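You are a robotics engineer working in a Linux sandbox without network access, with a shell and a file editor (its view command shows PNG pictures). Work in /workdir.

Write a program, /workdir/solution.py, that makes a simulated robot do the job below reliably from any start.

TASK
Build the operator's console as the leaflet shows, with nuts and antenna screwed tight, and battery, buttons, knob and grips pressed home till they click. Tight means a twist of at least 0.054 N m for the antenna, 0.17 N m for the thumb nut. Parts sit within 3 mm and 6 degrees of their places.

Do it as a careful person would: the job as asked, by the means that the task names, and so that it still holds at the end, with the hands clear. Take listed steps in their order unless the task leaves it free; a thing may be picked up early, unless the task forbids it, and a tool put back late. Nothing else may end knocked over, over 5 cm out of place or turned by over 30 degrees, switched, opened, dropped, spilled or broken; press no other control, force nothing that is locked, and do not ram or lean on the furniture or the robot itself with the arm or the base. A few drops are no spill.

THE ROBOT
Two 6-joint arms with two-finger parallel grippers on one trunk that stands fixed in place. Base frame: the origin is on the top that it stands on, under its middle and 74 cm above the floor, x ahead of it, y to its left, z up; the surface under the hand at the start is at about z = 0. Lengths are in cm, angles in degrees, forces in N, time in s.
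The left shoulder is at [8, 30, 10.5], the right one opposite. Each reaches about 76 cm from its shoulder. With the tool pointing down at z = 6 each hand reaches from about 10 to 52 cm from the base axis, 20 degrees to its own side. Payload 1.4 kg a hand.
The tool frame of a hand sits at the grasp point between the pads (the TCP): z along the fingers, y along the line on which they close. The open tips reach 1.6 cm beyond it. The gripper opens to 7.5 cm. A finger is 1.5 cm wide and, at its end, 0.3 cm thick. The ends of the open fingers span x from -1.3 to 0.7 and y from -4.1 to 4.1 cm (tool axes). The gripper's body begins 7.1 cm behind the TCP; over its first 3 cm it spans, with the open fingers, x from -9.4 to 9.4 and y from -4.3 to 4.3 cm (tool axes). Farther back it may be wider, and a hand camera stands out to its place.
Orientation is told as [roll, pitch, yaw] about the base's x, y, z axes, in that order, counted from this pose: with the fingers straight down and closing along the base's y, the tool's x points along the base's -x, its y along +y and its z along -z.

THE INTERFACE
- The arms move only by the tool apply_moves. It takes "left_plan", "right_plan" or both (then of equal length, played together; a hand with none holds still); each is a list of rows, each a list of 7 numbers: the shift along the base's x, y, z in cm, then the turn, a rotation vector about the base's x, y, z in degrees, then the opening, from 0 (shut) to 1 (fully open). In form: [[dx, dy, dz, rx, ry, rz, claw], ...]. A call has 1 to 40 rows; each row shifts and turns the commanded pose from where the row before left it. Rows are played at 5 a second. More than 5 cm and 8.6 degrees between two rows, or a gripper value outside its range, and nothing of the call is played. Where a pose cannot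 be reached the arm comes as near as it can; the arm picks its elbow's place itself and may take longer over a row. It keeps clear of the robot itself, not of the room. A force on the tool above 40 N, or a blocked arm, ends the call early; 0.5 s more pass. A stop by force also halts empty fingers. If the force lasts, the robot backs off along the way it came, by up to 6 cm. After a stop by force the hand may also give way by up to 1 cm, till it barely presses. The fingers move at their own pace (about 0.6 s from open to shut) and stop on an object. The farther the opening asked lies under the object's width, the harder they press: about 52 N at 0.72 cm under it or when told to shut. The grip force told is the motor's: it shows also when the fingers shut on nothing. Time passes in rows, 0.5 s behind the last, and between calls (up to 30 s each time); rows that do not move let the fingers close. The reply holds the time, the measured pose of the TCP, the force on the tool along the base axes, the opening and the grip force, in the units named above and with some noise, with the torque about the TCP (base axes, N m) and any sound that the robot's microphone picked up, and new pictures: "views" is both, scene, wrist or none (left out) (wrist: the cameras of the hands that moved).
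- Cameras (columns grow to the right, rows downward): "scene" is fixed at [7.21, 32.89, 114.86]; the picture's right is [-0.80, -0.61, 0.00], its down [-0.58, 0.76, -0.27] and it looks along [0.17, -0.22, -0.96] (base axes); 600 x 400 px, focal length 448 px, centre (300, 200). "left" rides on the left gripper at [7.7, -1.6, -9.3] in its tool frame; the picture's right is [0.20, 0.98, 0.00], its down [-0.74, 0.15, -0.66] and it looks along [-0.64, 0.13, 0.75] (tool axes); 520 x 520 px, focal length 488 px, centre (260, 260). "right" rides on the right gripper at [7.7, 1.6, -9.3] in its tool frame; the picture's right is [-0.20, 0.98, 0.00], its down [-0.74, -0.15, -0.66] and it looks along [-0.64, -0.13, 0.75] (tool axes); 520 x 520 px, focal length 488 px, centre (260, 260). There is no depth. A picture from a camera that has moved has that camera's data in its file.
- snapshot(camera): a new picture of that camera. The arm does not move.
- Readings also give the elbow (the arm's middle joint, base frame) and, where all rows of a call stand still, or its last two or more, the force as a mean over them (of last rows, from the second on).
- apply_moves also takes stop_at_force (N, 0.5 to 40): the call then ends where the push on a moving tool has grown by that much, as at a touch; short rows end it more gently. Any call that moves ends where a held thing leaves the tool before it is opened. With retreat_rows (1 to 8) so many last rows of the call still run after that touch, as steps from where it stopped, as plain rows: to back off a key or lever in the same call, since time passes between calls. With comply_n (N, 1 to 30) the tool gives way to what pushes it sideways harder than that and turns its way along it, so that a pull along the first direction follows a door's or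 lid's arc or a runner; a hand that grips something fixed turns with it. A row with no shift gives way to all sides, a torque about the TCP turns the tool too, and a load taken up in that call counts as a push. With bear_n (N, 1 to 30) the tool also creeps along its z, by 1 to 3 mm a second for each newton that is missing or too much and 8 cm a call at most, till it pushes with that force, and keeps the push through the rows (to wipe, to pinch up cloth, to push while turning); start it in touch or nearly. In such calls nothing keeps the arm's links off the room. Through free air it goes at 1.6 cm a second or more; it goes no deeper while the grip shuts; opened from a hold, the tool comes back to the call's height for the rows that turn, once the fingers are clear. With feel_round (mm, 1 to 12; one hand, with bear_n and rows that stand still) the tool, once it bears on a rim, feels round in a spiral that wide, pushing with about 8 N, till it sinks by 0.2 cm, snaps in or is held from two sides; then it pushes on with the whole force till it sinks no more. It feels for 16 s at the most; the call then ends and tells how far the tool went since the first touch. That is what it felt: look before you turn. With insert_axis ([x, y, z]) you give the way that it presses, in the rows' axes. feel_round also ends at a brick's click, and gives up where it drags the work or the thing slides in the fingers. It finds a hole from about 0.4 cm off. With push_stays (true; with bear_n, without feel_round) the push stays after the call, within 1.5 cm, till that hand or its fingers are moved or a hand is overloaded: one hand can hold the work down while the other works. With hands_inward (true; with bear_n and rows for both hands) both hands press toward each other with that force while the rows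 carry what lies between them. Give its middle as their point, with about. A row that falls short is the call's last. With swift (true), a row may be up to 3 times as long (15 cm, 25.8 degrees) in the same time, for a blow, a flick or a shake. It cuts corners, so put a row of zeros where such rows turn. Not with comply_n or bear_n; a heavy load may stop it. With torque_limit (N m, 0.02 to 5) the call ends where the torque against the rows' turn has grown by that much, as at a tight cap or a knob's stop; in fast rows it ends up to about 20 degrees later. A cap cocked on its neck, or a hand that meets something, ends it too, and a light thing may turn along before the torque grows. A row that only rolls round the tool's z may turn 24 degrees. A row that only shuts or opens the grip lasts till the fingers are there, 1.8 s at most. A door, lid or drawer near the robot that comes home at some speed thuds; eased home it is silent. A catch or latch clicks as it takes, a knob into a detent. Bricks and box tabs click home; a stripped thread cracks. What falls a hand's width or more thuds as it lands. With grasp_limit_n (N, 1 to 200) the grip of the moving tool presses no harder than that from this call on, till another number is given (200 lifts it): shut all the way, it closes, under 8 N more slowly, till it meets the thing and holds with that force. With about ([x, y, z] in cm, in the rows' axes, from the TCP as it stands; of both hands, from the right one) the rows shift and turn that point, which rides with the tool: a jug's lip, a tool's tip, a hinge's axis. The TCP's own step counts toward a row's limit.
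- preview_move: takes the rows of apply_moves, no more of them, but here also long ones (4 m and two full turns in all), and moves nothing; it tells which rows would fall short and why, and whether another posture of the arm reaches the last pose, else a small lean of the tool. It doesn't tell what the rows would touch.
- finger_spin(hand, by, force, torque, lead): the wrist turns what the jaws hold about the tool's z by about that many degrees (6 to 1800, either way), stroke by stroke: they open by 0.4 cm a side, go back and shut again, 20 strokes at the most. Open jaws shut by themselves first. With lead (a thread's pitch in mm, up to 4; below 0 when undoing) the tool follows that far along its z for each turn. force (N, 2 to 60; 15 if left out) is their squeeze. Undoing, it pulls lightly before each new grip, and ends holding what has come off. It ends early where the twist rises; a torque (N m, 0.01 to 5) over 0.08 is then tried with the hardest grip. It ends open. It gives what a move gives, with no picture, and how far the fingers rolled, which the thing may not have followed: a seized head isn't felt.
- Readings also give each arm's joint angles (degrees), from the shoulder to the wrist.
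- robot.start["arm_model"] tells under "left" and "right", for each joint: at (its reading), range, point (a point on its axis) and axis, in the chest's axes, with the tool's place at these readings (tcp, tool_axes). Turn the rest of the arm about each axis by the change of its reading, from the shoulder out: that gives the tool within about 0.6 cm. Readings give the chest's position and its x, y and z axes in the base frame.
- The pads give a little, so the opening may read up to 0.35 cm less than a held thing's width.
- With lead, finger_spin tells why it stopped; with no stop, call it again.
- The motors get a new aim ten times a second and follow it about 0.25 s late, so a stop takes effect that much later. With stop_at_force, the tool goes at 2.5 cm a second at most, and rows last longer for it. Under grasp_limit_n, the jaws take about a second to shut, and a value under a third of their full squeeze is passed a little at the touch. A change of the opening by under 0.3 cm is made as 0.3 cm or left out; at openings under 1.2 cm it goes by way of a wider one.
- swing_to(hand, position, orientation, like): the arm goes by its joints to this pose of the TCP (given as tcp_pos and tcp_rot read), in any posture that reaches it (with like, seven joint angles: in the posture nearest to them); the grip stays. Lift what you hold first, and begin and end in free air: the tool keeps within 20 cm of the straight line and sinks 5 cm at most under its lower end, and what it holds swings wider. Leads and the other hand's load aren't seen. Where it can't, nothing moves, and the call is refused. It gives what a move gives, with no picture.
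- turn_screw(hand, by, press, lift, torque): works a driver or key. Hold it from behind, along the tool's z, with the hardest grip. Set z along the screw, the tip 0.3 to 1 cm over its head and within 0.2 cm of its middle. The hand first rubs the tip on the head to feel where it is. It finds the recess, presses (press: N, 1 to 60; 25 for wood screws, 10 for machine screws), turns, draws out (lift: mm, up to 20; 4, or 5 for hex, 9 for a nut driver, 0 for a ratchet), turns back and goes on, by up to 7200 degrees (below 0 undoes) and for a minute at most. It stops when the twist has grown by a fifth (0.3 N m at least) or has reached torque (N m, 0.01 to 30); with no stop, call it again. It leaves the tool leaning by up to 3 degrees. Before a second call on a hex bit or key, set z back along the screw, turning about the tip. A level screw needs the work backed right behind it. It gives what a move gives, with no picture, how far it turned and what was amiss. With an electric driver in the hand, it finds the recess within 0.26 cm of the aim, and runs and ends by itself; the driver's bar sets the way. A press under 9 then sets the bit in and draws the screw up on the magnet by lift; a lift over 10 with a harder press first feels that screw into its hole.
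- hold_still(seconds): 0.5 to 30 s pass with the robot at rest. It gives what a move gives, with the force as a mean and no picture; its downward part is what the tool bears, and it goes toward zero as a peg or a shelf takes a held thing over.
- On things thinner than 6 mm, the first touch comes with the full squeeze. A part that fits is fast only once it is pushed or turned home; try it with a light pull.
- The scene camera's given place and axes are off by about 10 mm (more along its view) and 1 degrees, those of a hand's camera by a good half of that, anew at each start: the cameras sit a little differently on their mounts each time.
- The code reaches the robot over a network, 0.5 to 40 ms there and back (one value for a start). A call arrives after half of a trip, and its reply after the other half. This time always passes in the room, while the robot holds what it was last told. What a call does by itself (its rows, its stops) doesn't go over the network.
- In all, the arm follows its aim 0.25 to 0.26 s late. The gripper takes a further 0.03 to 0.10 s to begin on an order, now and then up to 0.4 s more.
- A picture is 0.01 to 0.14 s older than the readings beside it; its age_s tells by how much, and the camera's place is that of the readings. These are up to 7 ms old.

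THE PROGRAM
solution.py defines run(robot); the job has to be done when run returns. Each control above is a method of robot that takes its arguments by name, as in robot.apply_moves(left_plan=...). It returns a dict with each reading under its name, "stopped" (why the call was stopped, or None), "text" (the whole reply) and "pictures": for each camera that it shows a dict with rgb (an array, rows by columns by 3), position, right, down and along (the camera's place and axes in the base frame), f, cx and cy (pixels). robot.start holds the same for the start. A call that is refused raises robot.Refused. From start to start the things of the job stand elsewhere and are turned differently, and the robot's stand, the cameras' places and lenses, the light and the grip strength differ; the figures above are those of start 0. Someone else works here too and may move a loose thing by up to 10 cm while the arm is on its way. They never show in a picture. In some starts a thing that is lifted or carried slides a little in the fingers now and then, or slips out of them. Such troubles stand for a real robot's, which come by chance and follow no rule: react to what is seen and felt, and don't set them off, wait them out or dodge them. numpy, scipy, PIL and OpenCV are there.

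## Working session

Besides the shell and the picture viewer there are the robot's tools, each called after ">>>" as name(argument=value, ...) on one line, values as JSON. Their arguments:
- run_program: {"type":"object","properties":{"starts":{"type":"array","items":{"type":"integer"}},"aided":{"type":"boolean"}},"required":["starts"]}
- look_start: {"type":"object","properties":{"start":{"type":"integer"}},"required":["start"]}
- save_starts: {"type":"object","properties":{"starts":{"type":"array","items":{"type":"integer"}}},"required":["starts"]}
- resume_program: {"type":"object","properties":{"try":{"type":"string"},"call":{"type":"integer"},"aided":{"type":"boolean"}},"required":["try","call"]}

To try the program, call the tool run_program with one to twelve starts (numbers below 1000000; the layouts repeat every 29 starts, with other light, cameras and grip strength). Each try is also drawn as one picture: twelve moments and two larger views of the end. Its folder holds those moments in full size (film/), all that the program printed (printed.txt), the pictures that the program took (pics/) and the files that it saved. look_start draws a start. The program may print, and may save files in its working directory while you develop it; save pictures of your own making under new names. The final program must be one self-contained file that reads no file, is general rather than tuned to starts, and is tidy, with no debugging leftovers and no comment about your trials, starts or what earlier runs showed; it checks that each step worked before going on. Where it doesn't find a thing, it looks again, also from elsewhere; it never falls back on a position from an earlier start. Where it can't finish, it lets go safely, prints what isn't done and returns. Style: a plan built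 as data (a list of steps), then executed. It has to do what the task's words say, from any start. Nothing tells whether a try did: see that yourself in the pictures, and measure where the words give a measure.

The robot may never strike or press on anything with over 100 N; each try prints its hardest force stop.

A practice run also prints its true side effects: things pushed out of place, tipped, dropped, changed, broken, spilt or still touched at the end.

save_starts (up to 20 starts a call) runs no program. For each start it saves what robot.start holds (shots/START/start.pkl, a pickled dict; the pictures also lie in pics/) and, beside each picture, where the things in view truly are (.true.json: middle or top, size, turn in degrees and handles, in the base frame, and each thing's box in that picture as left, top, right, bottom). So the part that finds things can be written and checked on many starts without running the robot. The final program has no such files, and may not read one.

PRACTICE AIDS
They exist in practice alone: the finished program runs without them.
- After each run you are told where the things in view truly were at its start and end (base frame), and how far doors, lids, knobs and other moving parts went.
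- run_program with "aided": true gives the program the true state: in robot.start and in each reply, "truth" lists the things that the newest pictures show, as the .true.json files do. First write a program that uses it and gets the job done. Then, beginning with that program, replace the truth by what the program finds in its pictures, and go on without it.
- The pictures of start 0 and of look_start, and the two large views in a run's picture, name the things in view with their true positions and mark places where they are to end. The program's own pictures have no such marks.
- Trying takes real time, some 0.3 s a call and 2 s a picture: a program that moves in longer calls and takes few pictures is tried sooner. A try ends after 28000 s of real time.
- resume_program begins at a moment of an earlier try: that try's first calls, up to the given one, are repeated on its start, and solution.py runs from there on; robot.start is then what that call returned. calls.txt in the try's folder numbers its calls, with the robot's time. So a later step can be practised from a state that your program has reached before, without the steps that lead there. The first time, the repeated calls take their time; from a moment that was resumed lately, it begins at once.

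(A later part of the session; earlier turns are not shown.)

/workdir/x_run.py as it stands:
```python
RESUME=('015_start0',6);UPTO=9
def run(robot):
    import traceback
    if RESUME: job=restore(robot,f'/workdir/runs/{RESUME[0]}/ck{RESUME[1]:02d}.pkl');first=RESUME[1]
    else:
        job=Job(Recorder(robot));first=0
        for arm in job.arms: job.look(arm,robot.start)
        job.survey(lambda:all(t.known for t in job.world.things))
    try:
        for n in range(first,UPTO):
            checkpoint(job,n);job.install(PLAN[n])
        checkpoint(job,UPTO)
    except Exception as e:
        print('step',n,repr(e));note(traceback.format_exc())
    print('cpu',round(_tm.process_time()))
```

>>> resume_program(try="015_start0", call=213, aided=true)

```text
start 0: the program ran to its end; ended at 1602 s after 427 calls; force stops 0; side effects: none; picture: runs/017_start0/film.png
truly, at the start (base frame, cm): circuit board middle [48.1, -9.4, 2.1], turned -73.0 degrees; face panel middle [47.7, 41.0, 1.0], turned -90.0 degrees; radio module middle [17.2, -5.1, 2.3], turned 30.0 degrees; joystick module middle [48.4, 11.2, 3.6], turned 26.0 degrees; dust boot middle [30.9, 40.1, 1.0], turned 146.0 degrees; joystick module middle [26.7, -15.0, 3.6], turned -139.0 degrees; dust boot middle [24.0, -35.3, 1.0], turned -17.0 degrees; battery middle [45.8, 3.3, 1.2], turned 7.0 degrees; antenna middle [39.6, -35.9, 3.1], turned -120.0 degrees; ball grip middle [31.5, 55.7, 1.4], turned -33.0 degrees; thumb nut middle [13.8, 39.5, 0.8], turned -20.0 degrees; ball grip middle [18.8, -29.1, 1.4], turned -98.0 degrees; thumb nut middle [15.3, 4.2, 0.8], turned -105.0 degrees; green button middle [45.6, -41.1, 0.7], turned -24.0 degrees; yellow button middle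 [15.1, 34.9, 0.7], turned -12.0 degrees; blue button middle [53.6, 8.9, 0.7], turned 172.0 degrees
truly, at the end (base frame, cm): circuit board middle [31.8, 8.4, 3.3], turned -91.0 degrees; face panel middle [31.8, 8.3, 5.0], turned -91.0 degrees; joystick module middle [28.0, 16.5, 4.3], turned -2.0 degrees; dust boot middle [30.9, 40.1, 1.0], turned 146.0 degrees; joystick module middle [27.6, 0.5, 4.3], turned 88.0 degrees; dust boot middle [24.0, -35.3, 1.0], turned -17.0 degrees; antenna middle [39.6, -35.9, 3.1], turned -120.0 degrees; ball grip middle [31.5, 55.7, 1.4], turned -33.0 degrees; thumb nut middle [32.2, -2.4, 5.4], turned -171.0 degrees; ball grip middle [18.8, -29.1, 1.4], turned -98.0 degrees; thumb nut middle [32.7, 19.2, 5.1], turned -31.0 degrees; green button middle [45.6, -41.1, 0.7], turned -24.0 degrees; blue button middle [53.6, 8.9, 0.7], turned 172.0 degrees; stop button middle [37.9, -26.2, 1.2], turned 1.0 degrees; tennis ball middle [48.9, -28.1, 3.7], turned 94.0 degrees; grey dish middle [48.9, -28.1, 1.1], turned -86.0 degrees
step 7 Trouble('no luck')
cpu 65
```

```bash
cd /workdir; ls; wc -l src/*.py; cat go.sh nt.sh build.py; W=170 ./nt.sh 017_start0 "SPUN|TRUTH thumb|TROUBLE|TEXT|STOPPED|PLAN" | head -80
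```

```text
__pycache__
backup
build.py
crop.py
dev.py
ed.py
fake.py
go.sh
harness.py
kin.py
ld.py
lib.py
mdl.py
mont.py
nt.sh
old_arm.py
old_geom.py
old_vision.py
pics
replay.py
rig.py
runs
scratch
sheet.py
shots
solution.py
src
start0
t1.py
t10.py
t11.py
t12.py
t13.py
t14.py
t15.py
t16.py
t17.py
t18.py
t19.py
t2.py
t20.py
t21.py
t22.py
t23.py
t24.py
t25.py
t26.py
t27.py
t28.py
t29.py
t3.py
t30.py
t4.py
t5.py
t6.py
t7.py
t8.py
t9.py
tmp
x_base.py
x_run.py
x_survey.py
  150 src/a_geom.py
  141 src/b_parts.py
  242 src/c_vision.py
   77 src/d_arm.py
  281 src/e_world.py
  210 src/f_hand.py
  142 src/g_paths.py
  124 src/h_plan.py
  279 src/i_job.py
 1646 total
#!/bin/bash
# go.sh [RUN k [UPTO]] : build, fresh or resuming
cd /workdir
if [ -n "$1" ] && [ "$1" != "-" ]; then sed -i "1s/.*/RESUME=('$1',$2);UPTO=${3:-19}/" x_run.py; grep "CHECKPOINT $2 " runs/$1/notes.txt; else sed -i "1s/.*/RESUME=None;UPTO=${2:-19}/" x_run.py; fi
python build.py x_run.py && python -m py_compile solution.py
#!/bin/bash
# nt.sh RUN [pattern] : condensed notes
grep -E "${2:-PLAN|GRIP|SUNK|PUSH|TRUTH|SPUN|DONE|TROUBLE|TEXT|STOPPED|Error}" runs/$1/notes.txt | sed 's/  */ /g; s/\[ /[/g' | cut -c1-${W:-170}
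import sys,glob,re
src="\n\n".join(open(f).read() for f in sorted(glob.glob('/workdir/src/*.py')))
if sys.argv[1:]==['final']:
    src="".join(l for l in src.splitlines(True) if not l.rstrip().endswith('#dbg'))
    open('/workdir/solution.py','w').write(src)
else:
    lib=src+"\n\n"+open('/workdir/harness.py').read()
    open('/workdir/lib.py','w').write(lib)
    if sys.argv[1:]: open('/workdir/solution.py','w').write(lib+"\n\n"+open(sys.argv[1]).read())
[213 0s] PLAN thumb nut 4.32 left [14.47 3.91] lean [-0. -0.] None
[226 354s] TRUTH thumb nut [32. 19.4 6.1] 27.00 tilt 0 foot [5.3, 6.9]
[237 367s] TRUTH thumb nut [32.1 18.8 5.7] 28.00 tilt 0 foot [5.0, 6.5]
[239 370s] TEXT apply_moves ['stopped in row 4 (left hand): the torque grew by the amount asked; the commanded pose is now the measured one']
[239 370s] SPUN 9.67 limit 0.80 -0.05 [0.8, 0.5, 1.1] pad 6.10 [0.07 -0.08]
[239 370s] TRUTH thumb nut [32.1 18.8 5.7] 18.00 tilt 0 foot [5.0, 6.5]
[240 378s] SPUN 59.33 limit 1.20 0.04 [2.9, -0.8, -2.2] pad 6.15 [0.03 -0.09]
[240 378s] TRUTH thumb nut [32.1 18.8 5.7] -38.00 tilt 0 foot [5.0, 6.5]
[241 385s] SPUN 110.78 limit 1.20 0.07 [2.0, -1.3, -1.3] pad 6.14 [0.02 -0.1 ]
[241 385s] TRUTH thumb nut [32.1 18.8 5.7] -95.00 tilt 0 foot [5.0, 6.5]
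[242 389s] SPUN 144.06 limit 1.20 0.01 [4.3, -1.4, -0.6] pad 6.11 [-0.04 -0.07]
[242 389s] TRUTH thumb nut [32.1 18.8 5.7] -127.00 tilt 0 foot [5.0, 6.5]
[245 395s] SPUN back [-0.28 -0.25 0.34]
[248 407s] SPUN 202.30 limit 1.20 0.05 [-2.0, 0.4, 0.0] pad 6.38 [-0.11 -0.01]
[248 407s] TRUTH thumb nut [32.1 18.8 5.7] 175.00 tilt 0 foot [4.9, 6.4]
[249 416s] SPUN 253.67 limit 1.20 0.05 [-3.0, 1.3, 0.2] pad 6.36 [-0.16 0.1 ]
[249 416s] TRUTH thumb nut [32.1 18.8 5.7] 117.00 tilt 0 foot [4.9, 6.4]
[250 422s] SPUN 303.66 limit 1.20 0.05 [3.5, -1.1, 0.0] pad 6.38 [-0.07 0.07]
[250 422s] TRUTH thumb nut [32.1 18.8 5.7] 59.00 tilt 0 foot [4.9, 6.4]
[251 429s] SPUN 358.80 limit 1.20 0.06 [2.1, -1.8, 0.1] pad 6.36 [-0. 0.1]
[251 429s] TRUTH thumb nut [32.1 18.8 5.6] 1.00 tilt 0 foot [4.9, 6.4]
[254 435s] SPUN back [-0.19 -0.17 0.22]
[259 442s] TEXT apply_moves ['stopped in row 4 (left hand): the torque grew by the amount asked; the commanded pose is now the measured one']
[259 442s] SPUN 364.29 limit 1.20 -0.02 [0.1, -1.6, 0.5] pad 6.17 [-0.04 0.11]
[259 442s] TRUTH thumb nut [32.1 18.8 5.6] -3.00 tilt 0 foot [4.9, 6.4]
[260 449s] SPUN 422.56 limit 1.60 0.02 [-1.0, -0.6, 0.5] pad 6.19 [-0.13 0.03]
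[260 449s] TRUTH thumb nut [32.1 18.9 5.6] -63.00 tilt 0 foot [4.9, 6.4]
[261 456s] SPUN 474.00 limit 1.60 0.05 [-2.7, 2.1, -0.1] pad 6.19 [-0.16 0.1 ]
[261 456s] TRUTH thumb nut [32.1 18.8 5.6] -122.00 tilt 0 foot [4.9, 6.4]
[262 463s] SPUN 525.23 limit 1.60 0.05 [3.5, -2.7, -0.2] pad 6.19 [-0.07 0.09]
[262 463s] TRUTH thumb nut [32.1 18.9 5.6] 177.00 tilt 0 foot [4.8, 6.3]
[263 469s] SPUN 582.33 limit 1.60 0.07 [3.0, -1.7, 0.6] pad 6.15 [0. 0.06]
[263 469s] TRUTH thumb nut [32.1 18.9 5.6] 117.00 tilt 0 foot [4.8, 6.3]
[266 475s] SPUN back [0.04 -0.08 0.3 ]
[268 482s] SPUN 640.86 limit 1.60 0.04 [-2.6, 0.6, -0.1] pad 6.32 [-0.14 -0.06]
[268 482s] TRUTH thumb nut [32.1 18.9 5.6] 60.00 tilt 0 foot [4.8, 6.3]
[269 492s] SPUN 692.43 limit 1.60 0.04 [-2.8, 1.7, 0.1] pad 6.32 [-0.18 0.08]
[269 492s] TRUTH thumb nut [32.1 18.9 5.5] 1.00 tilt 0 foot [4.8, 6.3]
[270 498s] SPUN 743.54 limit 1.60 0.04 [4.4, -0.9, -0.3] pad 6.33 [-0.05 0.14]
[270 498s] TRUTH thumb nut [32.1 18.9 5.5] -58.00 tilt 0 foot [4.8, 6.3]
[271 507s] SPUN 800.94 limit 1.60 0.04 [2.1, -2.7, 1.0] pad 6.29 [0.05 0.14]
[271 507s] TRUTH thumb nut [32.1 18.9 5.5] -117.00 tilt 0 foot [4.8, 6.3]
[274 512s] SPUN back [-0.14 -0. 0.19]
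[277 522s] SPUN 859.05 limit 1.60 0.05 [-2.9, 2.1, 0.0] pad 6.10 [-0.07 0.07]
[277 522s] TRUTH thumb nut [32.2 18.9 5.5] -169.00 tilt 0 foot [4.7, 6.2]
[278 528s] SPUN 910.59 limit 1.60 0.09 [-1.7, 1.7, 1.0] pad 6.12 [-0.03 0.06]
[278 528s] TRUTH thumb nut [32.2 18.9 5.5] 133.00 tilt 0 foot [4.7, 6.2]
[279 534s] SPUN 961.97 limit 1.60 0.02 [2.3, -0.8, 0.7] pad 6.13 [-0.01 -0.01]
[279 534s] TRUTH thumb nut [32.2 18.9 5.5] 75.00 tilt 0 foot [4.7, 6.2]
[280 541s] SPUN 1019.77 limit 1.60 0.06 [1.0, -1.6, 1.2] pad 6.11 [-0.05 0.04]
[280 541s] TRUTH thumb nut [32.2 18.9 5.4] 17.00 tilt 0 foot [4.7, 6.2]
[283 546s] SPUN back [0.04 0.02 0.18]
[285 554s] SPUN 1079.04 limit 1.60 0.04 [-2.8, 1.1, -0.1] pad 5.98 [-0.1 0.07]
[285 554s] TRUTH thumb nut [32.2 18.9 5.4] -42.00 tilt 0 foot [4.7, 6.2]
[286 562s] SPUN 1130.45 limit 1.60 0.03 [-1.8, 1.6, 0.4] pad 6.00 [-0.08 0.11]
[286 562s] TRUTH thumb nut [32.2 18.9 5.4] -100.00 tilt 0 foot [4.7, 6.2]
[287 568s] SPUN 1181.10 limit 1.60 0.04 [3.1, -2.0, 2.1] pad 6.02 [-0.02 0.09]
[287 568s] TRUTH thumb nut [32.2 18.9 5.4] -158.00 tilt 0 foot [4.6, 6.2]
[288 573s] TEXT apply_moves ['stopped in row 18 (left hand): the torque grew by the amount asked; the commanded pose is now the measured one']
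[288 573s] SPUN 1213.33 limit 1.60 -0.05 [1.2, 1.0, 0.8] pad 5.96 [-0.06 0.01]
[288 573s] TRUTH thumb nut [32.2 18.9 5.4] 168.00 tilt 0 foot [4.6, 6.1]
[289 579s] SPUN 1249.00 limit 1.60 0.08 [3.2, -1.6, 0.3] pad 6.01 [-0. 0.08]
[289 579s] TRUTH thumb nut [32.2 18.9 5.4] 134.00 tilt 0 foot [4.6, 6.1]
[292 585s] SPUN back [-0.17 -0.06 0.29]
[297 597s] SPUN 1307.17 limit 1.60 0.08 [-1.1, 3.0, -0.2] pad 6.12 [-0.19 -0.01]
[297 597s] TRUTH thumb nut [32.2 18.9 5.4] 74.00 tilt 0 foot [4.6, 6.1]
[298 607s] SPUN 1358.70 limit 1.60 0.05 [-1.6, 2.3, 0.8] pad 6.12 [-0.26 0.11]
[298 607s] TRUTH thumb nut [32.2 18.9 5.3] 15.00 tilt 0 foot [4.6, 6.1]
[299 613s] SPUN 1409.58 limit 1.60 0.03 [2.3, -1.2, -0.2] pad 6.14 [-0.12 0.19]
[299 613s] TRUTH thumb nut [32.2 18.9 5.3] -45.00 tilt 0 foot [4.6, 6.1]
[300 615s] TEXT apply_moves ['stopped in row 5 (left hand): the torque grew by the amount asked; the commanded pose is now the measured one']
[300 615s] SPUN 1414.58 limit 1.60 -0.04 [0.3, 1.1, -0.8] pad 6.09 [-0.16 0.15]
[300 615s] TRUTH thumb nut [32.2 18.9 5.3] -51.00 tilt 0 foot [4.6, 6.1]
[301 621s] SPUN 1471.77 limit 2.20 0.04 [2.6, -1.4, -0.2] pad 6.10 [0.02 0.18]
[301 621s] TRUTH thumb nut [32.2 18.9 5.3] -111.00 tilt 0 foot [4.6, 6.1]
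[304 627s] SPUN back [0. -0.19 0.42]
[307 636s] SPUN 1530.47 limit 2.20 0.06 [-2.8, 0.7, 0.1] pad 6.11 [-0.1 0.02]
[307 636s] TRUTH thumb nut [32.2 18.9 5.3] -161.00 tilt 0 foot [4.5, 6.0]
[308 646s] SPUN 1581.41 limit 2.20 0.05 [-2.2, 1.7, 0.7] pad 6.13 [-0.15 0.09]
[308 646s] TRUTH thumb nut [32.2 18.9 5.3] 142.00 tilt 0 foot [4.5, 6.0]
```

```bash
cd /workdir; cat src/i_job.py
```

```text
# ----------------------------------------------------------------------------------------------
# The job
# ----------------------------------------------------------------------------------------------

LOOKOUTS = [(31, 8), (13, 11), (46, 8), (47, 26), (33, 25), (22, 32), (13, 50), (30, 46), (47, 44), (44, 58), (28, 60)]


class Job:
    def __init__(self, robot):
        self.robot, self.world = robot, World()
        self.arms = [Arm(robot, self.world, name) for name in ("left", "right")]
        self.wall = max(45, robot.start["left_tcp_pos"][1] + 8)

    def room(self, arm, but=None):
        return Room(arm, self.wall, but)

    def look(self, arm, reply=None):
        reply = reply if reply and arm.name in reply.get("pictures", {}) else self.robot.snapshot(camera=arm.name)
        look = Look(self.world, arm, reply["pictures"][arm.name])
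        look.track_all()
        look.discover()
        if self.world.case.known:
            self.wall = self.world.frame(self.world.case)[1, 3] + 58
        shown(look)  #dbg
        return look

    def cloud(self, arm):
        cloud = hand_cloud(max(arm.opening, arm.claw * WIDEST))
        return np.vstack([cloud, part_cloud(arm.held.kind, arm.grip())]) if arm.held else cloud

    def travel(self, arm, goal, level=CRUISE, **options):
        for other in self.arms:
            if other is not arm and np.abs(other.link - PARK).max() > 5 and goal is not PARK:
                self.travel(other, PARK)
        room, cloud = self.room(arm), self.cloud(arm)
        path = room.route(arm.link, goal, cloud, level)
        if path is None:
            first, second = room.route(arm.link, PARK, cloud, level), room.route(PARK, goal, cloud, level)
            if first is None or second is None:
                raise Trouble("there is no free way for the arm")
            path = first + second
        if not arm.synced:
            arm.sync()
        reply = arm.move(path, **options)
        if reply["stopped"]:
            raise Trouble(reply["stopped"])
        return reply

    def view(self, spot, distance=34.0):
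        """Looks down on a spot of the table with the nearer hand."""
        spot = np.array([*spot[:2], 0.0])
        for arm in sorted(self.arms, key=lambda one: -one.side * spot[1])[:1 if abs(spot[1]) > 12 else 2]:
            for reach in (distance, 0.85 * distance, 1.15 * distance):
                posture = self.room(arm).viewpoint(spot, reach)
                if posture is not None:
                    arm.claw = 1.0
                    with suppress(Trouble):
                        return self.look(arm, self.travel(arm, posture, views="wrist"))
        note("NO VIEW", spot)  #dbg
        return None

    def survey(self, done, shift=0.0):
        """Looks over the table, side by side and from the middle outward, until done() says so."""
        for side in (1, -1):
            for x, y in LOOKOUTS:
                middle = self.world.state[self.world.case.slots[1]] if self.world.case.known else 0
                if done():
                    return
                if abs(side * y - middle) < 56:
                    self.view([x + shift, side * (y + shift)])

    def find(self, name):
        """The loose things of a kind; looks again, closer and from elsewhere, until there is one."""
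        world = self.world
        for shift in (0, -5, 4):
            hints = sorted((hint for hint in world.hints if hint[1] == name), key=lambda hint: -hint[0])
            world.hints = [hint for hint in world.hints if hint[1] != name]
            for _, _, place in hints[:4]:
                if not world.loose(name):
                    self.view(place, 27)
            self.survey(lambda: world.loose(name), shift)
            if world.loose(name):
                return world.loose(name)
        raise Trouble(f"the {name} is nowhere to be seen")

    def base(self, step):
        """The thing that a step's part goes onto, and the part's place on it."""
        bases = [thing for thing in self.world.things if thing.kind.name == step.base and (thing.step or step.base == "case")]
        base = min(bases, key=lambda thing: norm(np.subtract(step.place, thing.step.place)) if thing.step else 0)
        return base, np.subtract(step.place, base.step.place if base.step else 0)

    def seat(self, step):
        base, place = self.base(step)
        return self.world.ground(base) @ pose([*place, step.seat])

    def home_in(self, arm, target, point, gap, tolerance, lever=0.0):
        """Hovers gap above the pose target(), so that lowering the shoulder alone lands a point of the tool there."""
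        look = None
        for _ in range(7):
            goal = target()
            height = carry(goal, point)[2] + gap
            miss = norm(arm.miss(goal, point, lever))
            astray = miss > 0.5 or not -0.4 < arm.height(point) - height < 0.45
            note("  home", miss * 10, "over", arm.height(point) - height + gap, "turn", turn_of(goal[:3, :3] @ arm.tool()[:3, :3].T))  #dbg
            if look and not astray and miss < 1.3 * tolerance:
                break
            if astray:
                hover = arm.lowered(arm.posture(goal, arm.link)[0], point, height)
                arm.move(self.room(arm).column(hover, arm.height(point) - height)[::-1], 0.3)
            if look:
                arm.trim(goal, point, lever, tolerance)
            look = self.look(arm)
            if arm.held and not look.holding:
                raise Trouble("the part has moved in the fingers")
        return look

    def pick(self, thing, grip):
        arm, world, kind = grip.arm, self.world, thing.kind
        before = world.frame(thing)
        arm.claw = (grip.width + GAPE) / WIDEST
        above = self.room(arm).column(arm.posture(before @ grip.tool)[0], 6.5)[-1]
        look = self.look(arm, self.travel(arm, above, views="wrist"))
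        if thing not in look.seen or norm((world.frame(thing) - before)[:2, 3]) > 1.5:
            raise Trouble(f"the {kind.name} is not where it was")

        def target():
            return world.frame(thing) @ grip.tool

        self.home_in(arm, target, PAD, 0.6, 0.08, 2.0 if kind.period else 0.0)
        self.look(arm, arm.settle(PAD, carry(target(), PAD)[2], views="wrist"))
        reply = arm.spread(0, grasp_limit_n=8 if kind.name == "dust boot" else 200, views="wrist")
        look = Look(world, arm, reply["pictures"][arm.name])
        if not look.track(thing, 0.15) or abs(arm.opening - grip.width) > 0.6:
            raise Trouble(f"the fingers have not taken the {kind.name} properly")
        arm.held, arm.hold, thing.known = thing, inv(arm.camera()) @ world.frame(thing), False
        arm.felt = np.zeros(3)
        note("GRIP", kind.name, arm.name, "opening", arm.opening, "pad in part", carry(inv(arm.grip()), PAD), "off", step_of(inv(grip.tool) @ inv(arm.grip())))  #dbg
        shown(look)  #dbg

    def bring(self, arm, frame, rise):
        """Carries the held part to rise above a pose or one that is as good; returns the turn between the two."""
        kind, room = arm.held.kind, self.room(arm)
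        turns = np.array([pose(yaw=yaw) for yaw in range(0, 360, kind.period or 10)])
        tools = frame @ turns @ inv(arm.grip())
        costs = np.min([rate(room, pose(UP * lift) @ tools, arm.opening + LET_GO, min(rise, 2.5) - lift) + 20 * lift
                        for lift in (0, 0.4)], axis=0)
        if not np.isfinite(costs.min()):
            raise Trouble("the hand cannot get there with this grip")
        best = costs.argmin()
        look = self.look(arm, self.travel(arm, room.column(arm.posture(tools[best])[0], rise)[-1], 3, views="wrist"))
        if not look.holding:
            raise Trouble("the part has moved in the fingers")
        return turns[best]

    def let_go(self, arm, rise):
        """Opens the fingers, rises and looks at what was held."""
        arm.held = None
        arm.spread(arm.opening + LET_GO + 0.2, grasp_limit_n=200)
        return self.look(arm, arm.move(self.room(arm).column(arm.link, rise)[1:], 0.3, views="wrist"))

    def set_down(self, arm, frame):
        thing = arm.held
        frame = frame @ self.bring(arm, frame, 2.5)
        point = arm.grip()[:3, 3]
        arm.move(self.room(arm).column(arm.posture(frame @ inv(arm.grip()), arm.link)[0], 2)[::-1], 0.2, False)
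        arm.sink(point, -0.2, 2)
        arm.relax()
        there = arm.tool() @ arm.grip()
        self.world.put(thing, [*there[:2, 3], yaw_of(there)], (0.3, 0.3, 3))
        self.let_go(arm, 5)

    def insert(self, arm, step):
        thing, world = arm.held, self.world
        depth = step.entry - step.seat
        lever = min(thing.kind.shape.size / 2.7, 11) if thing.kind.period else 0.0
        turned = self.bring(arm, self.seat(step), max(depth + 1.8, 4.6 if lever > 10 else 0))

        def target(height=step.entry):
            return self.seat(step) @ turned @ pose(UP * (height - step.seat)) @ inv(arm.grip())

        def offset():
            return step_of(inv(self.seat(step) @ turned) @ arm.tool() @ arm.grip())

        def touch(aside, tolerance, reach, force):
            """Comes down on the entry and tells how far under it the part seems to have got."""
            point = arm.grip()[:3, 3]
            self.home_in(arm, lambda: target() @ pose(aside), point, 0.6, tolerance, lever)
            self.look(arm, arm.sink(point, step.entry - reach, force, views="wrist"))
            note("SUNK", step.part, aside, "below entry", step.entry - arm.height(point), offset())  #dbg
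            tell(self, arm.reply, [step.part])  #dbg
            return step.entry - arm.height(point)

        def back_off(under):
            ray = unit(arm.hold[:3, 3])
            arm.felt += ray * under / (arm.camera()[2, :3] @ ray)
            arm.sink(arm.grip()[:3, 3], step.entry + 0.7)

        least = 0.55 * min(depth, 0.9)
        if step.entry > RIM and step.action != "lay":
            back_off(touch([0, 0.55, 0], 0.12, 0.5, 3))
            least = 0.2
        for attempt in range(5):
            under = touch([0, 0, 0], 0.05, 0.4 if step.action == "screw" else 0.8, 4)
            if under > least:
                break
            back_off(under)
            least = 0.2
        else:
            raise Trouble("it does not go in")
        point = arm.grip()[:3, 3]
        if step.action == "screw":
            self.screw(arm, step, point)
        else:
            for force in (8, 14, 20, 26, 32) if step.action == "press" else (3,):
                reply = arm.push(point, max(arm.height(point) - step.seat, 0) if step.action == "lay" else 0.2, force)
                note("PUSH", force, offset(), reply[arm.name + "_force"])  #dbg
                tell(self, reply, [step.part])  #dbg
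                if "snap" in reply["text"] or "click" in reply["text"]:
                    break
        self.look(arm, arm.relax(views="wrist"))
        note("RELAXED", offset())  #dbg
        base, place = self.base(step)
        world.put(thing, [*place, yaw_of(turned)], (0.06, 0.06, 0.3 + 0.8 / max(lever, 1)), pose(UP * step.seat), base)
        thing.step = step
        look = self.let_go(arm, 3.5)
        tell(self, arm.reply, [step.part])  #dbg
        note("DONE", step.part, thing in look.seen, world.state[thing.slots] - [*place, yaw_of(turned)])  #dbg

    def screw(self, arm, step, point):
        arm.relax()
        thing, width, start = arm.held, arm.opening, arm.height(point)
        tight = 0.17 if "nut" in step.part else 0.054
        rolled, limits = 0, [0.8, 1.2, 1.6, 1.6, 2.2, 3, 4, 6]
        while rolled < 4000 and limits:
            yaws, postures = arm.orbit(arm.tool(), carry(arm.tool(), point))
            if yaws[-1] < -20:
                before = arm.q[5]
                path = postures[yaws < 0]
                reply = arm.move(path if len(limits) == 8 else path[:10], 0.85 if len(limits) == 8 else 0.25, False, views="wrist", torque_limit=tight * limits[0])
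                rolled += before - arm.q[5]
                note("SPUN", rolled, "limit", limits[0], reply[arm.name + "_torque"][2], reply[arm.name + "_force"], "pad", arm.height(PAD), (carry(arm.tool(), PAD) - self.seat(step)[:3, 3])[:2])  #dbg
                tell(self, reply, [step.part, "radio module"])  #dbg
                if reply["stopped"]:
                    limits.pop(0)
                if reply["stopped"] or len(limits) < 8:
                    continue
            arm.relax()
            arm.held, point = None, PAD
            arm.spread(width + 1.6)
            height = max(start - rolled / 3600, step.seat) + thing.kind.level

            def target():
                yaw = yaw_of(arm.tool() @ pose(axes=DOWN))
                return pose([*self.seat(step)[:2, 3], height], turn([0, 0, yaw]) @ DOWN) @ pose(-PAD)

            self.look(arm, arm.move(arm.orbit(target(), carry(target(), PAD))[1][::-1], 2, False, swift=True, views="wrist"))
            note("SPUN back", carry(arm.tool(), PAD) - carry(target(), PAD))  #dbg
            arm.trim(target(), PAD, 0, 0.15)
            arm.spread(0)
        arm.held = thing

    def install(self, step):
        for _ in range(5):
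            try:
                plans = [Planner([self.room(arm, thing) for arm in self.arms], thing, self.seat(step), step)
                         for thing in self.find(step.part)]
                plan = min(plans, key=lambda one: one.cost)
                note("PLAN", step.part, plan.cost, plan.grip.arm.name, plan.frame[:2, 3], "lean", np.degrees(np.arcsin(-plan.grip.tool[2, :2])), None if plan.relay is None else plan.relay[:2, 3])  #dbg
                if not np.isfinite(plan.cost):
                    raise Trouble(f"no grip reaches the {step.part}")
                self.pick(plan.thing, plan.grip)
                if plan.relay is None:
                    return self.insert(plan.grip.arm, step)
                self.set_down(plan.grip.arm, plan.relay)
            except Trouble as trouble:
                note("TROUBLE", str(trouble))  #dbg
                if any(arm.held for arm in self.arms):
                    raise
        raise Trouble("no luck")
```

```bash
cd /workdir; cat src/a_geom.py src/b_parts.py
```

```text
from collections import namedtuple
from contextlib import suppress
from functools import cached_property

import cv2
import numpy as np
from scipy.spatial import ConvexHull
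from scipy.spatial.transform import Rotation

cv2.setNumThreads(1)


# ----------------------------------------------------------------------------------------------
# Poses: 4 x 4 matrices, lengths in cm, angles in degrees
# ----------------------------------------------------------------------------------------------

DOWN = np.diag([-1.0, 1.0, -1.0])
UP = np.array([0.0, 0.0, 1.0])


def turn(vector):
    return Rotation.from_rotvec(np.radians(vector)).as_matrix()


def turn_of(matrix):
    return np.degrees(Rotation.from_matrix(matrix[:3, :3]).as_rotvec())


def pose(place=(0, 0, 0), axes=None, yaw=0.0):
    result = np.eye(4)
    result[:3, :3] = turn([0, 0, yaw]) if axes is None else axes
    result[:3, 3] = place
    return result


def nudge(step):
    """The pose that a small step (shift, then turn) stands for."""
    return pose(step[:3], turn(step[3:]))


def step_of(frame):
    return np.r_[frame[:3, 3], turn_of(frame)]


def inv(frame):
    return pose(-frame[:3, :3].T @ frame[:3, 3], frame[:3, :3].T)


def carry(frame, points):
    return np.asarray(points, float) @ frame[:3, :3].T + frame[:3, 3]


def transfer(frame, about):
    """The matrix that turns a small step in the axes of about into the same motion in the axes of frame."""
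    between = inv(frame) @ about
    axes = between[:3, :3]
    return np.block([[axes, np.radians(np.cross(between[:3, 3], axes.T)).T], [np.zeros((3, 3)), axes]])


def yaw_of(frame):
    return np.degrees(np.arctan2(frame[1, 0] - frame[0, 1], frame[0, 0] + frame[1, 1]))


def tilt_of(frame):
    return np.degrees(np.arccos(np.clip(frame[2, 2], -1, 1)))


def wrap(angle, period=360.0):
    return (angle + period / 2) % period - period / 2


def norm(vector):
    return float(np.linalg.norm(vector))


def unit(vectors):
    return vectors / (np.linalg.norm(vectors, axis=-1, keepdims=True) + 1e-12)


# ----------------------------------------------------------------------------------------------
# Shapes: unions of convex solids, each a stack of rings with a colour
# ----------------------------------------------------------------------------------------------

def stack(colour, outlines, heights, at=(0, 0)):
    rings = [np.c_[np.add(outline, at), np.full(len(outline), z)] for outline, z in zip(outlines, heights)]
    return np.array(rings), colour


def circle(radius, sides=24):
    angles = (np.arange(sides) + 0.5) * 2 * np.pi / sides
    return np.c_[np.cos(angles), np.sin(angles)] * radius * (1 + 3.29 / sides ** 2)


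def oblong(length, width, corner=0.0):
    signs = np.array([[1, 1], [-1, 1], [-1, -1], [1, -1]])
    centres = signs * [length / 2 - corner, width / 2 - corner]
    if not corner:
        return centres
    angles = np.radians(90 * np.arange(4)[:, None] + np.linspace(0, 90, 6))
    return (centres[:, None] + corner * np.stack([np.cos(angles), np.sin(angles)], -1)).reshape(-1, 2)


def block(colour, length, width, z0, z1, at=(0, 0), corner=0.0):
    return stack(colour, [oblong(length, width, corner)] * 2, [z0, z1], at)


def lathe(colour, *profile, at=(0, 0)):
    """A turned solid from (radius, height) pairs."""
    return stack(colour, [circle(radius) for radius, _ in profile], [z for _, z in profile], at)


def rod(colour, radius, z0, z1, at=(0, 0)):
    return lathe(colour, (radius, z0), (radius, z1), at=at)


def dome(radius, base, height, start=0):
    return [(radius * np.cos(angle), base + height * np.sin(angle)) for angle in np.radians(np.arange(start, 81, 16))]


def moved(solids, frame):
    return [(carry(frame, rings), colour) for rings, colour in solids]


class Shape:
    """The corners, faces and edges of a list of solids."""

    def __init__(self, solids):
        self.solids = solids
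        corners, planes, edges, self.spans = [], [], [], []
        for rings, _ in solids:
            points = rings.reshape(-1, 3)
            first, face = sum(map(len, corners)), sum(map(len, planes))
            hull = ConvexHull(points)
            faces, number = np.unique(hull.equations.round(5) + 0.0, axis=0, return_inverse=True)
            number = number.ravel()
            found = np.vstack([np.c_[np.delete(hull.simplices, k, 1), number, number[hull.neighbors[:, k]]]
                               for k in range(3)])
            found = found[found[:, 2] < found[:, 3]]
            if norm(rings[-1].mean(0) - rings[0].mean(0)) < 0.03:
                found = found[found[:, :2].min(1) >= rings.shape[1]]
            edges.append(found + [first, first, face, face])
            corners.append(points)
            planes.append(faces)
            self.spans.append((first, face, face + len(faces)))
        self.corners, self.edges, planes = np.vstack(corners), np.vstack(edges), np.vstack(planes)
        self.normals, self.offsets = planes[:, :3], -planes[:, 3]
        self.sharp = (self.normals[self.edges[:, 2]] * self.normals[self.edges[:, 3]]).sum(1) < 0.8
        self.colours = np.array([colour for _, colour in solids], float)
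        self.middle = (self.corners.min(0) + self.corners.max(0)) / 2
        self.size = norm(np.ptp(self.corners, axis=0))
# ----------------------------------------------------------------------------------------------
# The things on the table. The console's axes: x to the operator's right, y to the back, z up
# ----------------------------------------------------------------------------------------------

TABLE, SHADE, HOLE = (85, 112, 132), (44, 58, 70), (12, 12, 12)
BLACK, RUBBER, WHITE, PAPER = (29, 31, 32), (58, 63, 64), (150, 154, 152), (160, 163, 160)
GREY, LIP, BEIGE, STEEL, TIN = (102, 104, 102), (126, 128, 127), (133, 133, 122), (100, 118, 130), (118, 117, 110)
GREEN, YELLOW, BLUE, RED, ORANGE = (26, 82, 44), (152, 122, 20), (27, 62, 122), (128, 32, 29), (140, 65, 23)
BRASS, KNURL, RESIN, SCREEN, LIME = (114, 86, 19), (76, 76, 42), (17, 46, 26), (79, 93, 77), (115, 142, 12)

FLOOR, STANDOFF, POCKET, RIM, FACE, STEM, STUD, STICK = 0.7, 1.2, 1.5, 4.0, 4.4, 5.3, 5.4, 7.9
STICKS = [(-8.0, -4.0), (8.0, -4.0)]
STUDS = [(-10.8, 0.6), (10.8, 0.6)]
PINS = [(4.2, 1.8), (-4.2, -1.5)]
KEYS = {"green": (GREEN, (-4.05, -4.3)), "yellow": (YELLOW, (-1.35, -4.3)),
        "blue": (BLUE, (1.35, -4.3)), "white": (WHITE, (4.05, -4.3))}
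BATTERY, RADIO, DIAL, STOP = (-8.0, 4.2), (7.8, 4.4), (-2.8, 4.5), (2.6, 4.4)
PAINT = 0.004


def ring(colour, outer, inner, middle, z, at):
    return [rod(colour, outer, z, z + PAINT, at), rod(middle, inner, z, z + 2 * PAINT, at)]


def peg(colour, radius, z0, z1, at=(0, 0)):
    return lathe(colour, (radius, z0), (radius, z1 - 0.19), (radius - 0.09, z1), at=at)


def pocket(length, width, at):
    solids = []
    for side in range(4):
        span, breadth = (width, length) if side % 2 else (length, width)
        foot, top = (oblong(0.167, breadth + 0.11) + [span / 2 + gap, 0] for gap in (0.175, 0.27))
        wall = [stack(GREY, [foot, top], [FLOOR, POCKET]), stack(LIP, [top, top], [POCKET, POCKET + PAINT])]
        solids += moved(wall, pose([*at, 0], yaw=90 * side))
    return solids


def case_solids():
    outer, inner = oblong(25, 15, 0.8), oblong(24.2, 14.2)
    corners = (outer[2::6] + outer[3::6]) / 2
    solids = [block(GREY, 24.2, 14.2, 0, FLOOR)]
    for side in range(4):
        after = (side + 1) % 4
        wall = [corners[side], *np.roll(outer, -6 * side, 0)[3:9], corners[after], inner[after], inner[side]]
        solids.append(stack(BEIGE, [wall, wall], [0, RIM]))
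    for at in STICKS:
        solids += pocket(3.4, 3.4, at)
    solids += pocket(3.6, 2.8, RADIO) + pocket(4.4, 2.8, BATTERY)
    solids.append(block(RED, 0.87, 2.55, FLOOR, FLOOR + 0.04, (-9.59, 4.2)))
    solids += [rod(LIP, 0.38, FLOOR, STANDOFF, (x, y)) for x in (-4.2, 4.2) for y in (-5.4, 5.4)]
    solids += [rod(LIP, 0.47, FLOOR, STANDOFF, at) for at in PINS]
    for at in STUDS:
        solids += [rod(GREY, 0.63, FLOOR, RIM, at), rod(WHITE, 0.29, RIM, STUD, at)]
    return solids + moved([block(ORANGE, 20, 1.36, 0, PAINT, (0, 2.11))], pose([0, -7.5, 0], turn([90, 0, 0])))


def board_solids():
    solids = [block(RESIN, 10.4, 12.2, 0, 0.2), block(BLACK, 2.2, 1.95, 0.2, 1.4)]
    solids += [block(WHITE, 0.23, 2.0, 0.2, 2.0, (0.44 * fin - 1.1, 0)) for fin in range(6)]
    for at in PINS:
        solids += ring(BRASS, 0.54, 0.34, SHADE, 0.2, at)
    for at in [at for _, at in KEYS.values()] + [DIAL, STOP]:
        size = 1.97 if at == STOP else 1.36
        solids += [block(BLACK, size, size, 0.2, 2.16, at), peg(STEEL if at == DIAL else WHITE, 0.3, 2.16, 4.1, at)]
    return solids


def panel_solids():
    solids = [block(BLACK, 25, 15, 0, 0.4, corner=0.8), block(BLACK, 5.55, 2.38, 0.4, 1.81),
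              block(SCREEN, 4.83, 1.67, 1.81, 1.81 + PAINT), rod(SHADE, 0.62, 0.4, 0.4 + PAINT, RADIO)]
    for colour, at in KEYS.values():
        solids += ring(colour, 1.228, 0.955, BLACK, 0.4, at)
    solids += ring(WHITE, 1.56, 1.38, BLACK, 0.4, DIAL) + ring(YELLOW, 2.236, 0.836, BLACK, 0.4, STOP)
    solids += [rod(SHADE, 1.03, 0.4, 0.4 + PAINT, at) for at in STICKS]
    return solids + [rod(HOLE, 0.335, 0.4, 0.4 + PAINT, at) for at in STUDS]


def leaflet_solids():
    sheet = [block(PAPER, 42, 29.7, -0.3, 0, (0, 14.85)), block(BLACK, 11.2, 7.9, 0, PAINT, (12, 5.1))]
    return moved(sheet, pose([0, 0, 0.5], turn([58, 0, 0])))


class Kind:
    """A sort of thing: its looks, the turn after which it looks the same, and how it is gripped.

    level is the height at which the pads take it; widths are its sizes there along its y and x.
    bulk stands for it where the hand has to keep clear of it.
    """

    def __init__(self, name, solids, period=0, level=None, widths=(), count=1, bulk=None):
        self.name, self.shape, self.period, self.count = name, Shape(solids), period, count
        self.level, self.widths = level, widths
        self.bulk = bulk or [solid for solid in solids if np.ptp(solid[0].reshape(-1, 3), axis=0).min() > 0.1]
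        self.palette = np.unique(self.shape.colours, axis=0)


KINDS = {kind.name: kind for kind in [
    Kind("case", case_solids(), 360),
    Kind("leaflet", leaflet_solids(), 360,
         bulk=[block(PAPER, 43, 18 - y, 0, 3 + 1.75 * y, (0, 8.7 + y / 2)) for y in np.arange(0, 15, 1.5)]),
    Kind("ball in its dish", [lathe(LIME, *dome(3.3, 4.0, 3.3, -48))],
         bulk=[rod(BLACK, 7.4, 0, 2.7), rod(LIME, 3.7, 0, 7.7)]),
    Kind("face panel", panel_solids(), 360, 1.3, (2.38, 5.55)),
    Kind("circuit board", board_solids(), 360, 1.25, (2.0, 2.43)),
    Kind("joystick module", [block(BLACK, 3.4, 3.4, 0, 2.3), lathe(WHITE, (1.22, 2.3), (1.08, 2.85)),
                             peg(STEEL, 0.3, 2.85, 7.2)], 90, 1.85, (3.4, 3.4), count=2),
    Kind("radio module", [block(RESIN, 3.6, 2.8, 0, 0.42), block(STEEL, 3.59, 2.79, 0.42, 2.15),
                          block(TIN, 3.59, 2.79, 2.15, 2.15 + PAINT), rod(BRASS, 0.405, 2.15, 4.0),
                          peg(BRASS, 0.32, 4.0, 4.6)], 180, 1.8, (2.8, 3.6)),
    Kind("battery", [block(BLUE, 4.4, 2.8, 0, 2.35), block(RED, 1.04, 2.8, 2.35, 2.35 + PAINT, (-1.68, 0))]
         + [block(WHITE, *bar, 2.35, 2.35 + 2 * PAINT, (-1.7, 0)) for bar in ((0.75, 0.26), (0.26, 0.75))],
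         360, 1.85, (2.8, 4.4)),
    Kind("antenna", [rod(KNURL, 0.7, 0, 1.79), lathe(BLACK, (0.58, 1.79), (0.485, 5.9), (0.29, 6.2))],
         level=1.2, widths=(1.4,)),
    Kind("dust boot", [rod((44, 48, 51), 1.7, 0, 0.75), rod((55, 59, 62), 1.26, 0.75, 1.32),
                       rod((70, 74, 76), 0.8, 1.32, 1.85), rod(HOLE, 0.335, 1.85, 1.85 + PAINT)], level=0.85, widths=(3.4,), count=2),
    Kind("stop button", [rod((60, 14, 14), 0.9, 0, 0.95), lathe(RED, (1.6, 0.95), *dome(1.6, 1.66, 0.45))],
         level=1.2, widths=(3.2,)),
    Kind("ball grip", [rod(ORANGE, 0.6, 0, 0.7), lathe(ORANGE, *dome(1.325, 1.4, 1.35, -48))],
         level=1.4, widths=(2.7,), count=2),
    Kind("dial knob", [lathe(STEEL, (1.1, 0), (1.015, 1.75)), rod(WHITE, 1.015, 1.75, 1.75 + PAINT)],
         level=1.1, widths=(2.2,)),
    Kind("thumb nut", [rod(KNURL, 0.62, 0, 0.4), rod(KNURL, 1.08, 0.4, 1.5), *ring(BRASS, 1.08, 0.313, HOLE, 1.5, (0, 0))],
         level=1.05, widths=(2.2,), count=2),
    *[Kind(name + " button", [lathe(colour, (0.9, 0), (0.84, 1.39))], level=1.0, widths=(1.8,))
      for name, (colour, _) in KEYS.items()]]}

# One finger in the tool's frame, ring by ring from the tip, when the gripper is shut.
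FINGER = np.array([[[0.63, 0.0, 1.6], [-0.41, 0.0, 1.55], [-0.16, 0.15, 1.55], [0.695, 0.27, 1.61]],
                   [[0.724, 0.0, 0.1], [-1.59, 0.0, 0.26], [-1.34, 0.15, 0.26], [0.7, 0.75, -1.08]],
                   [[0.647, 0.126, -2.0], [-2.61, 0.07, -0.85], [-2.36, 0.22, -0.85], [0.728, 1.1, -2.0]],
                   [[0.847, 0.385, -5.9], [-5.13, 0.24, -3.64], [-4.88, 0.39, -3.64], [0.69, 2.42, -5.09]],
                   [[0.7, 0.6, -7.5], [-7.5, 0.4, -7.0], [-7.25, 0.55, -7.0], [0.18, 2.44, -7.5]]])
PAD = np.array([0.0, 0.0, 1.0])
WIDEST = 7.5


def fingers(opening):
    return Shape([(((FINGER + [0, opening / 2, 0]) * [1, side, 1])[first:first + 2], BLACK)
                  for side in (1, -1) for first in range(4)])
```

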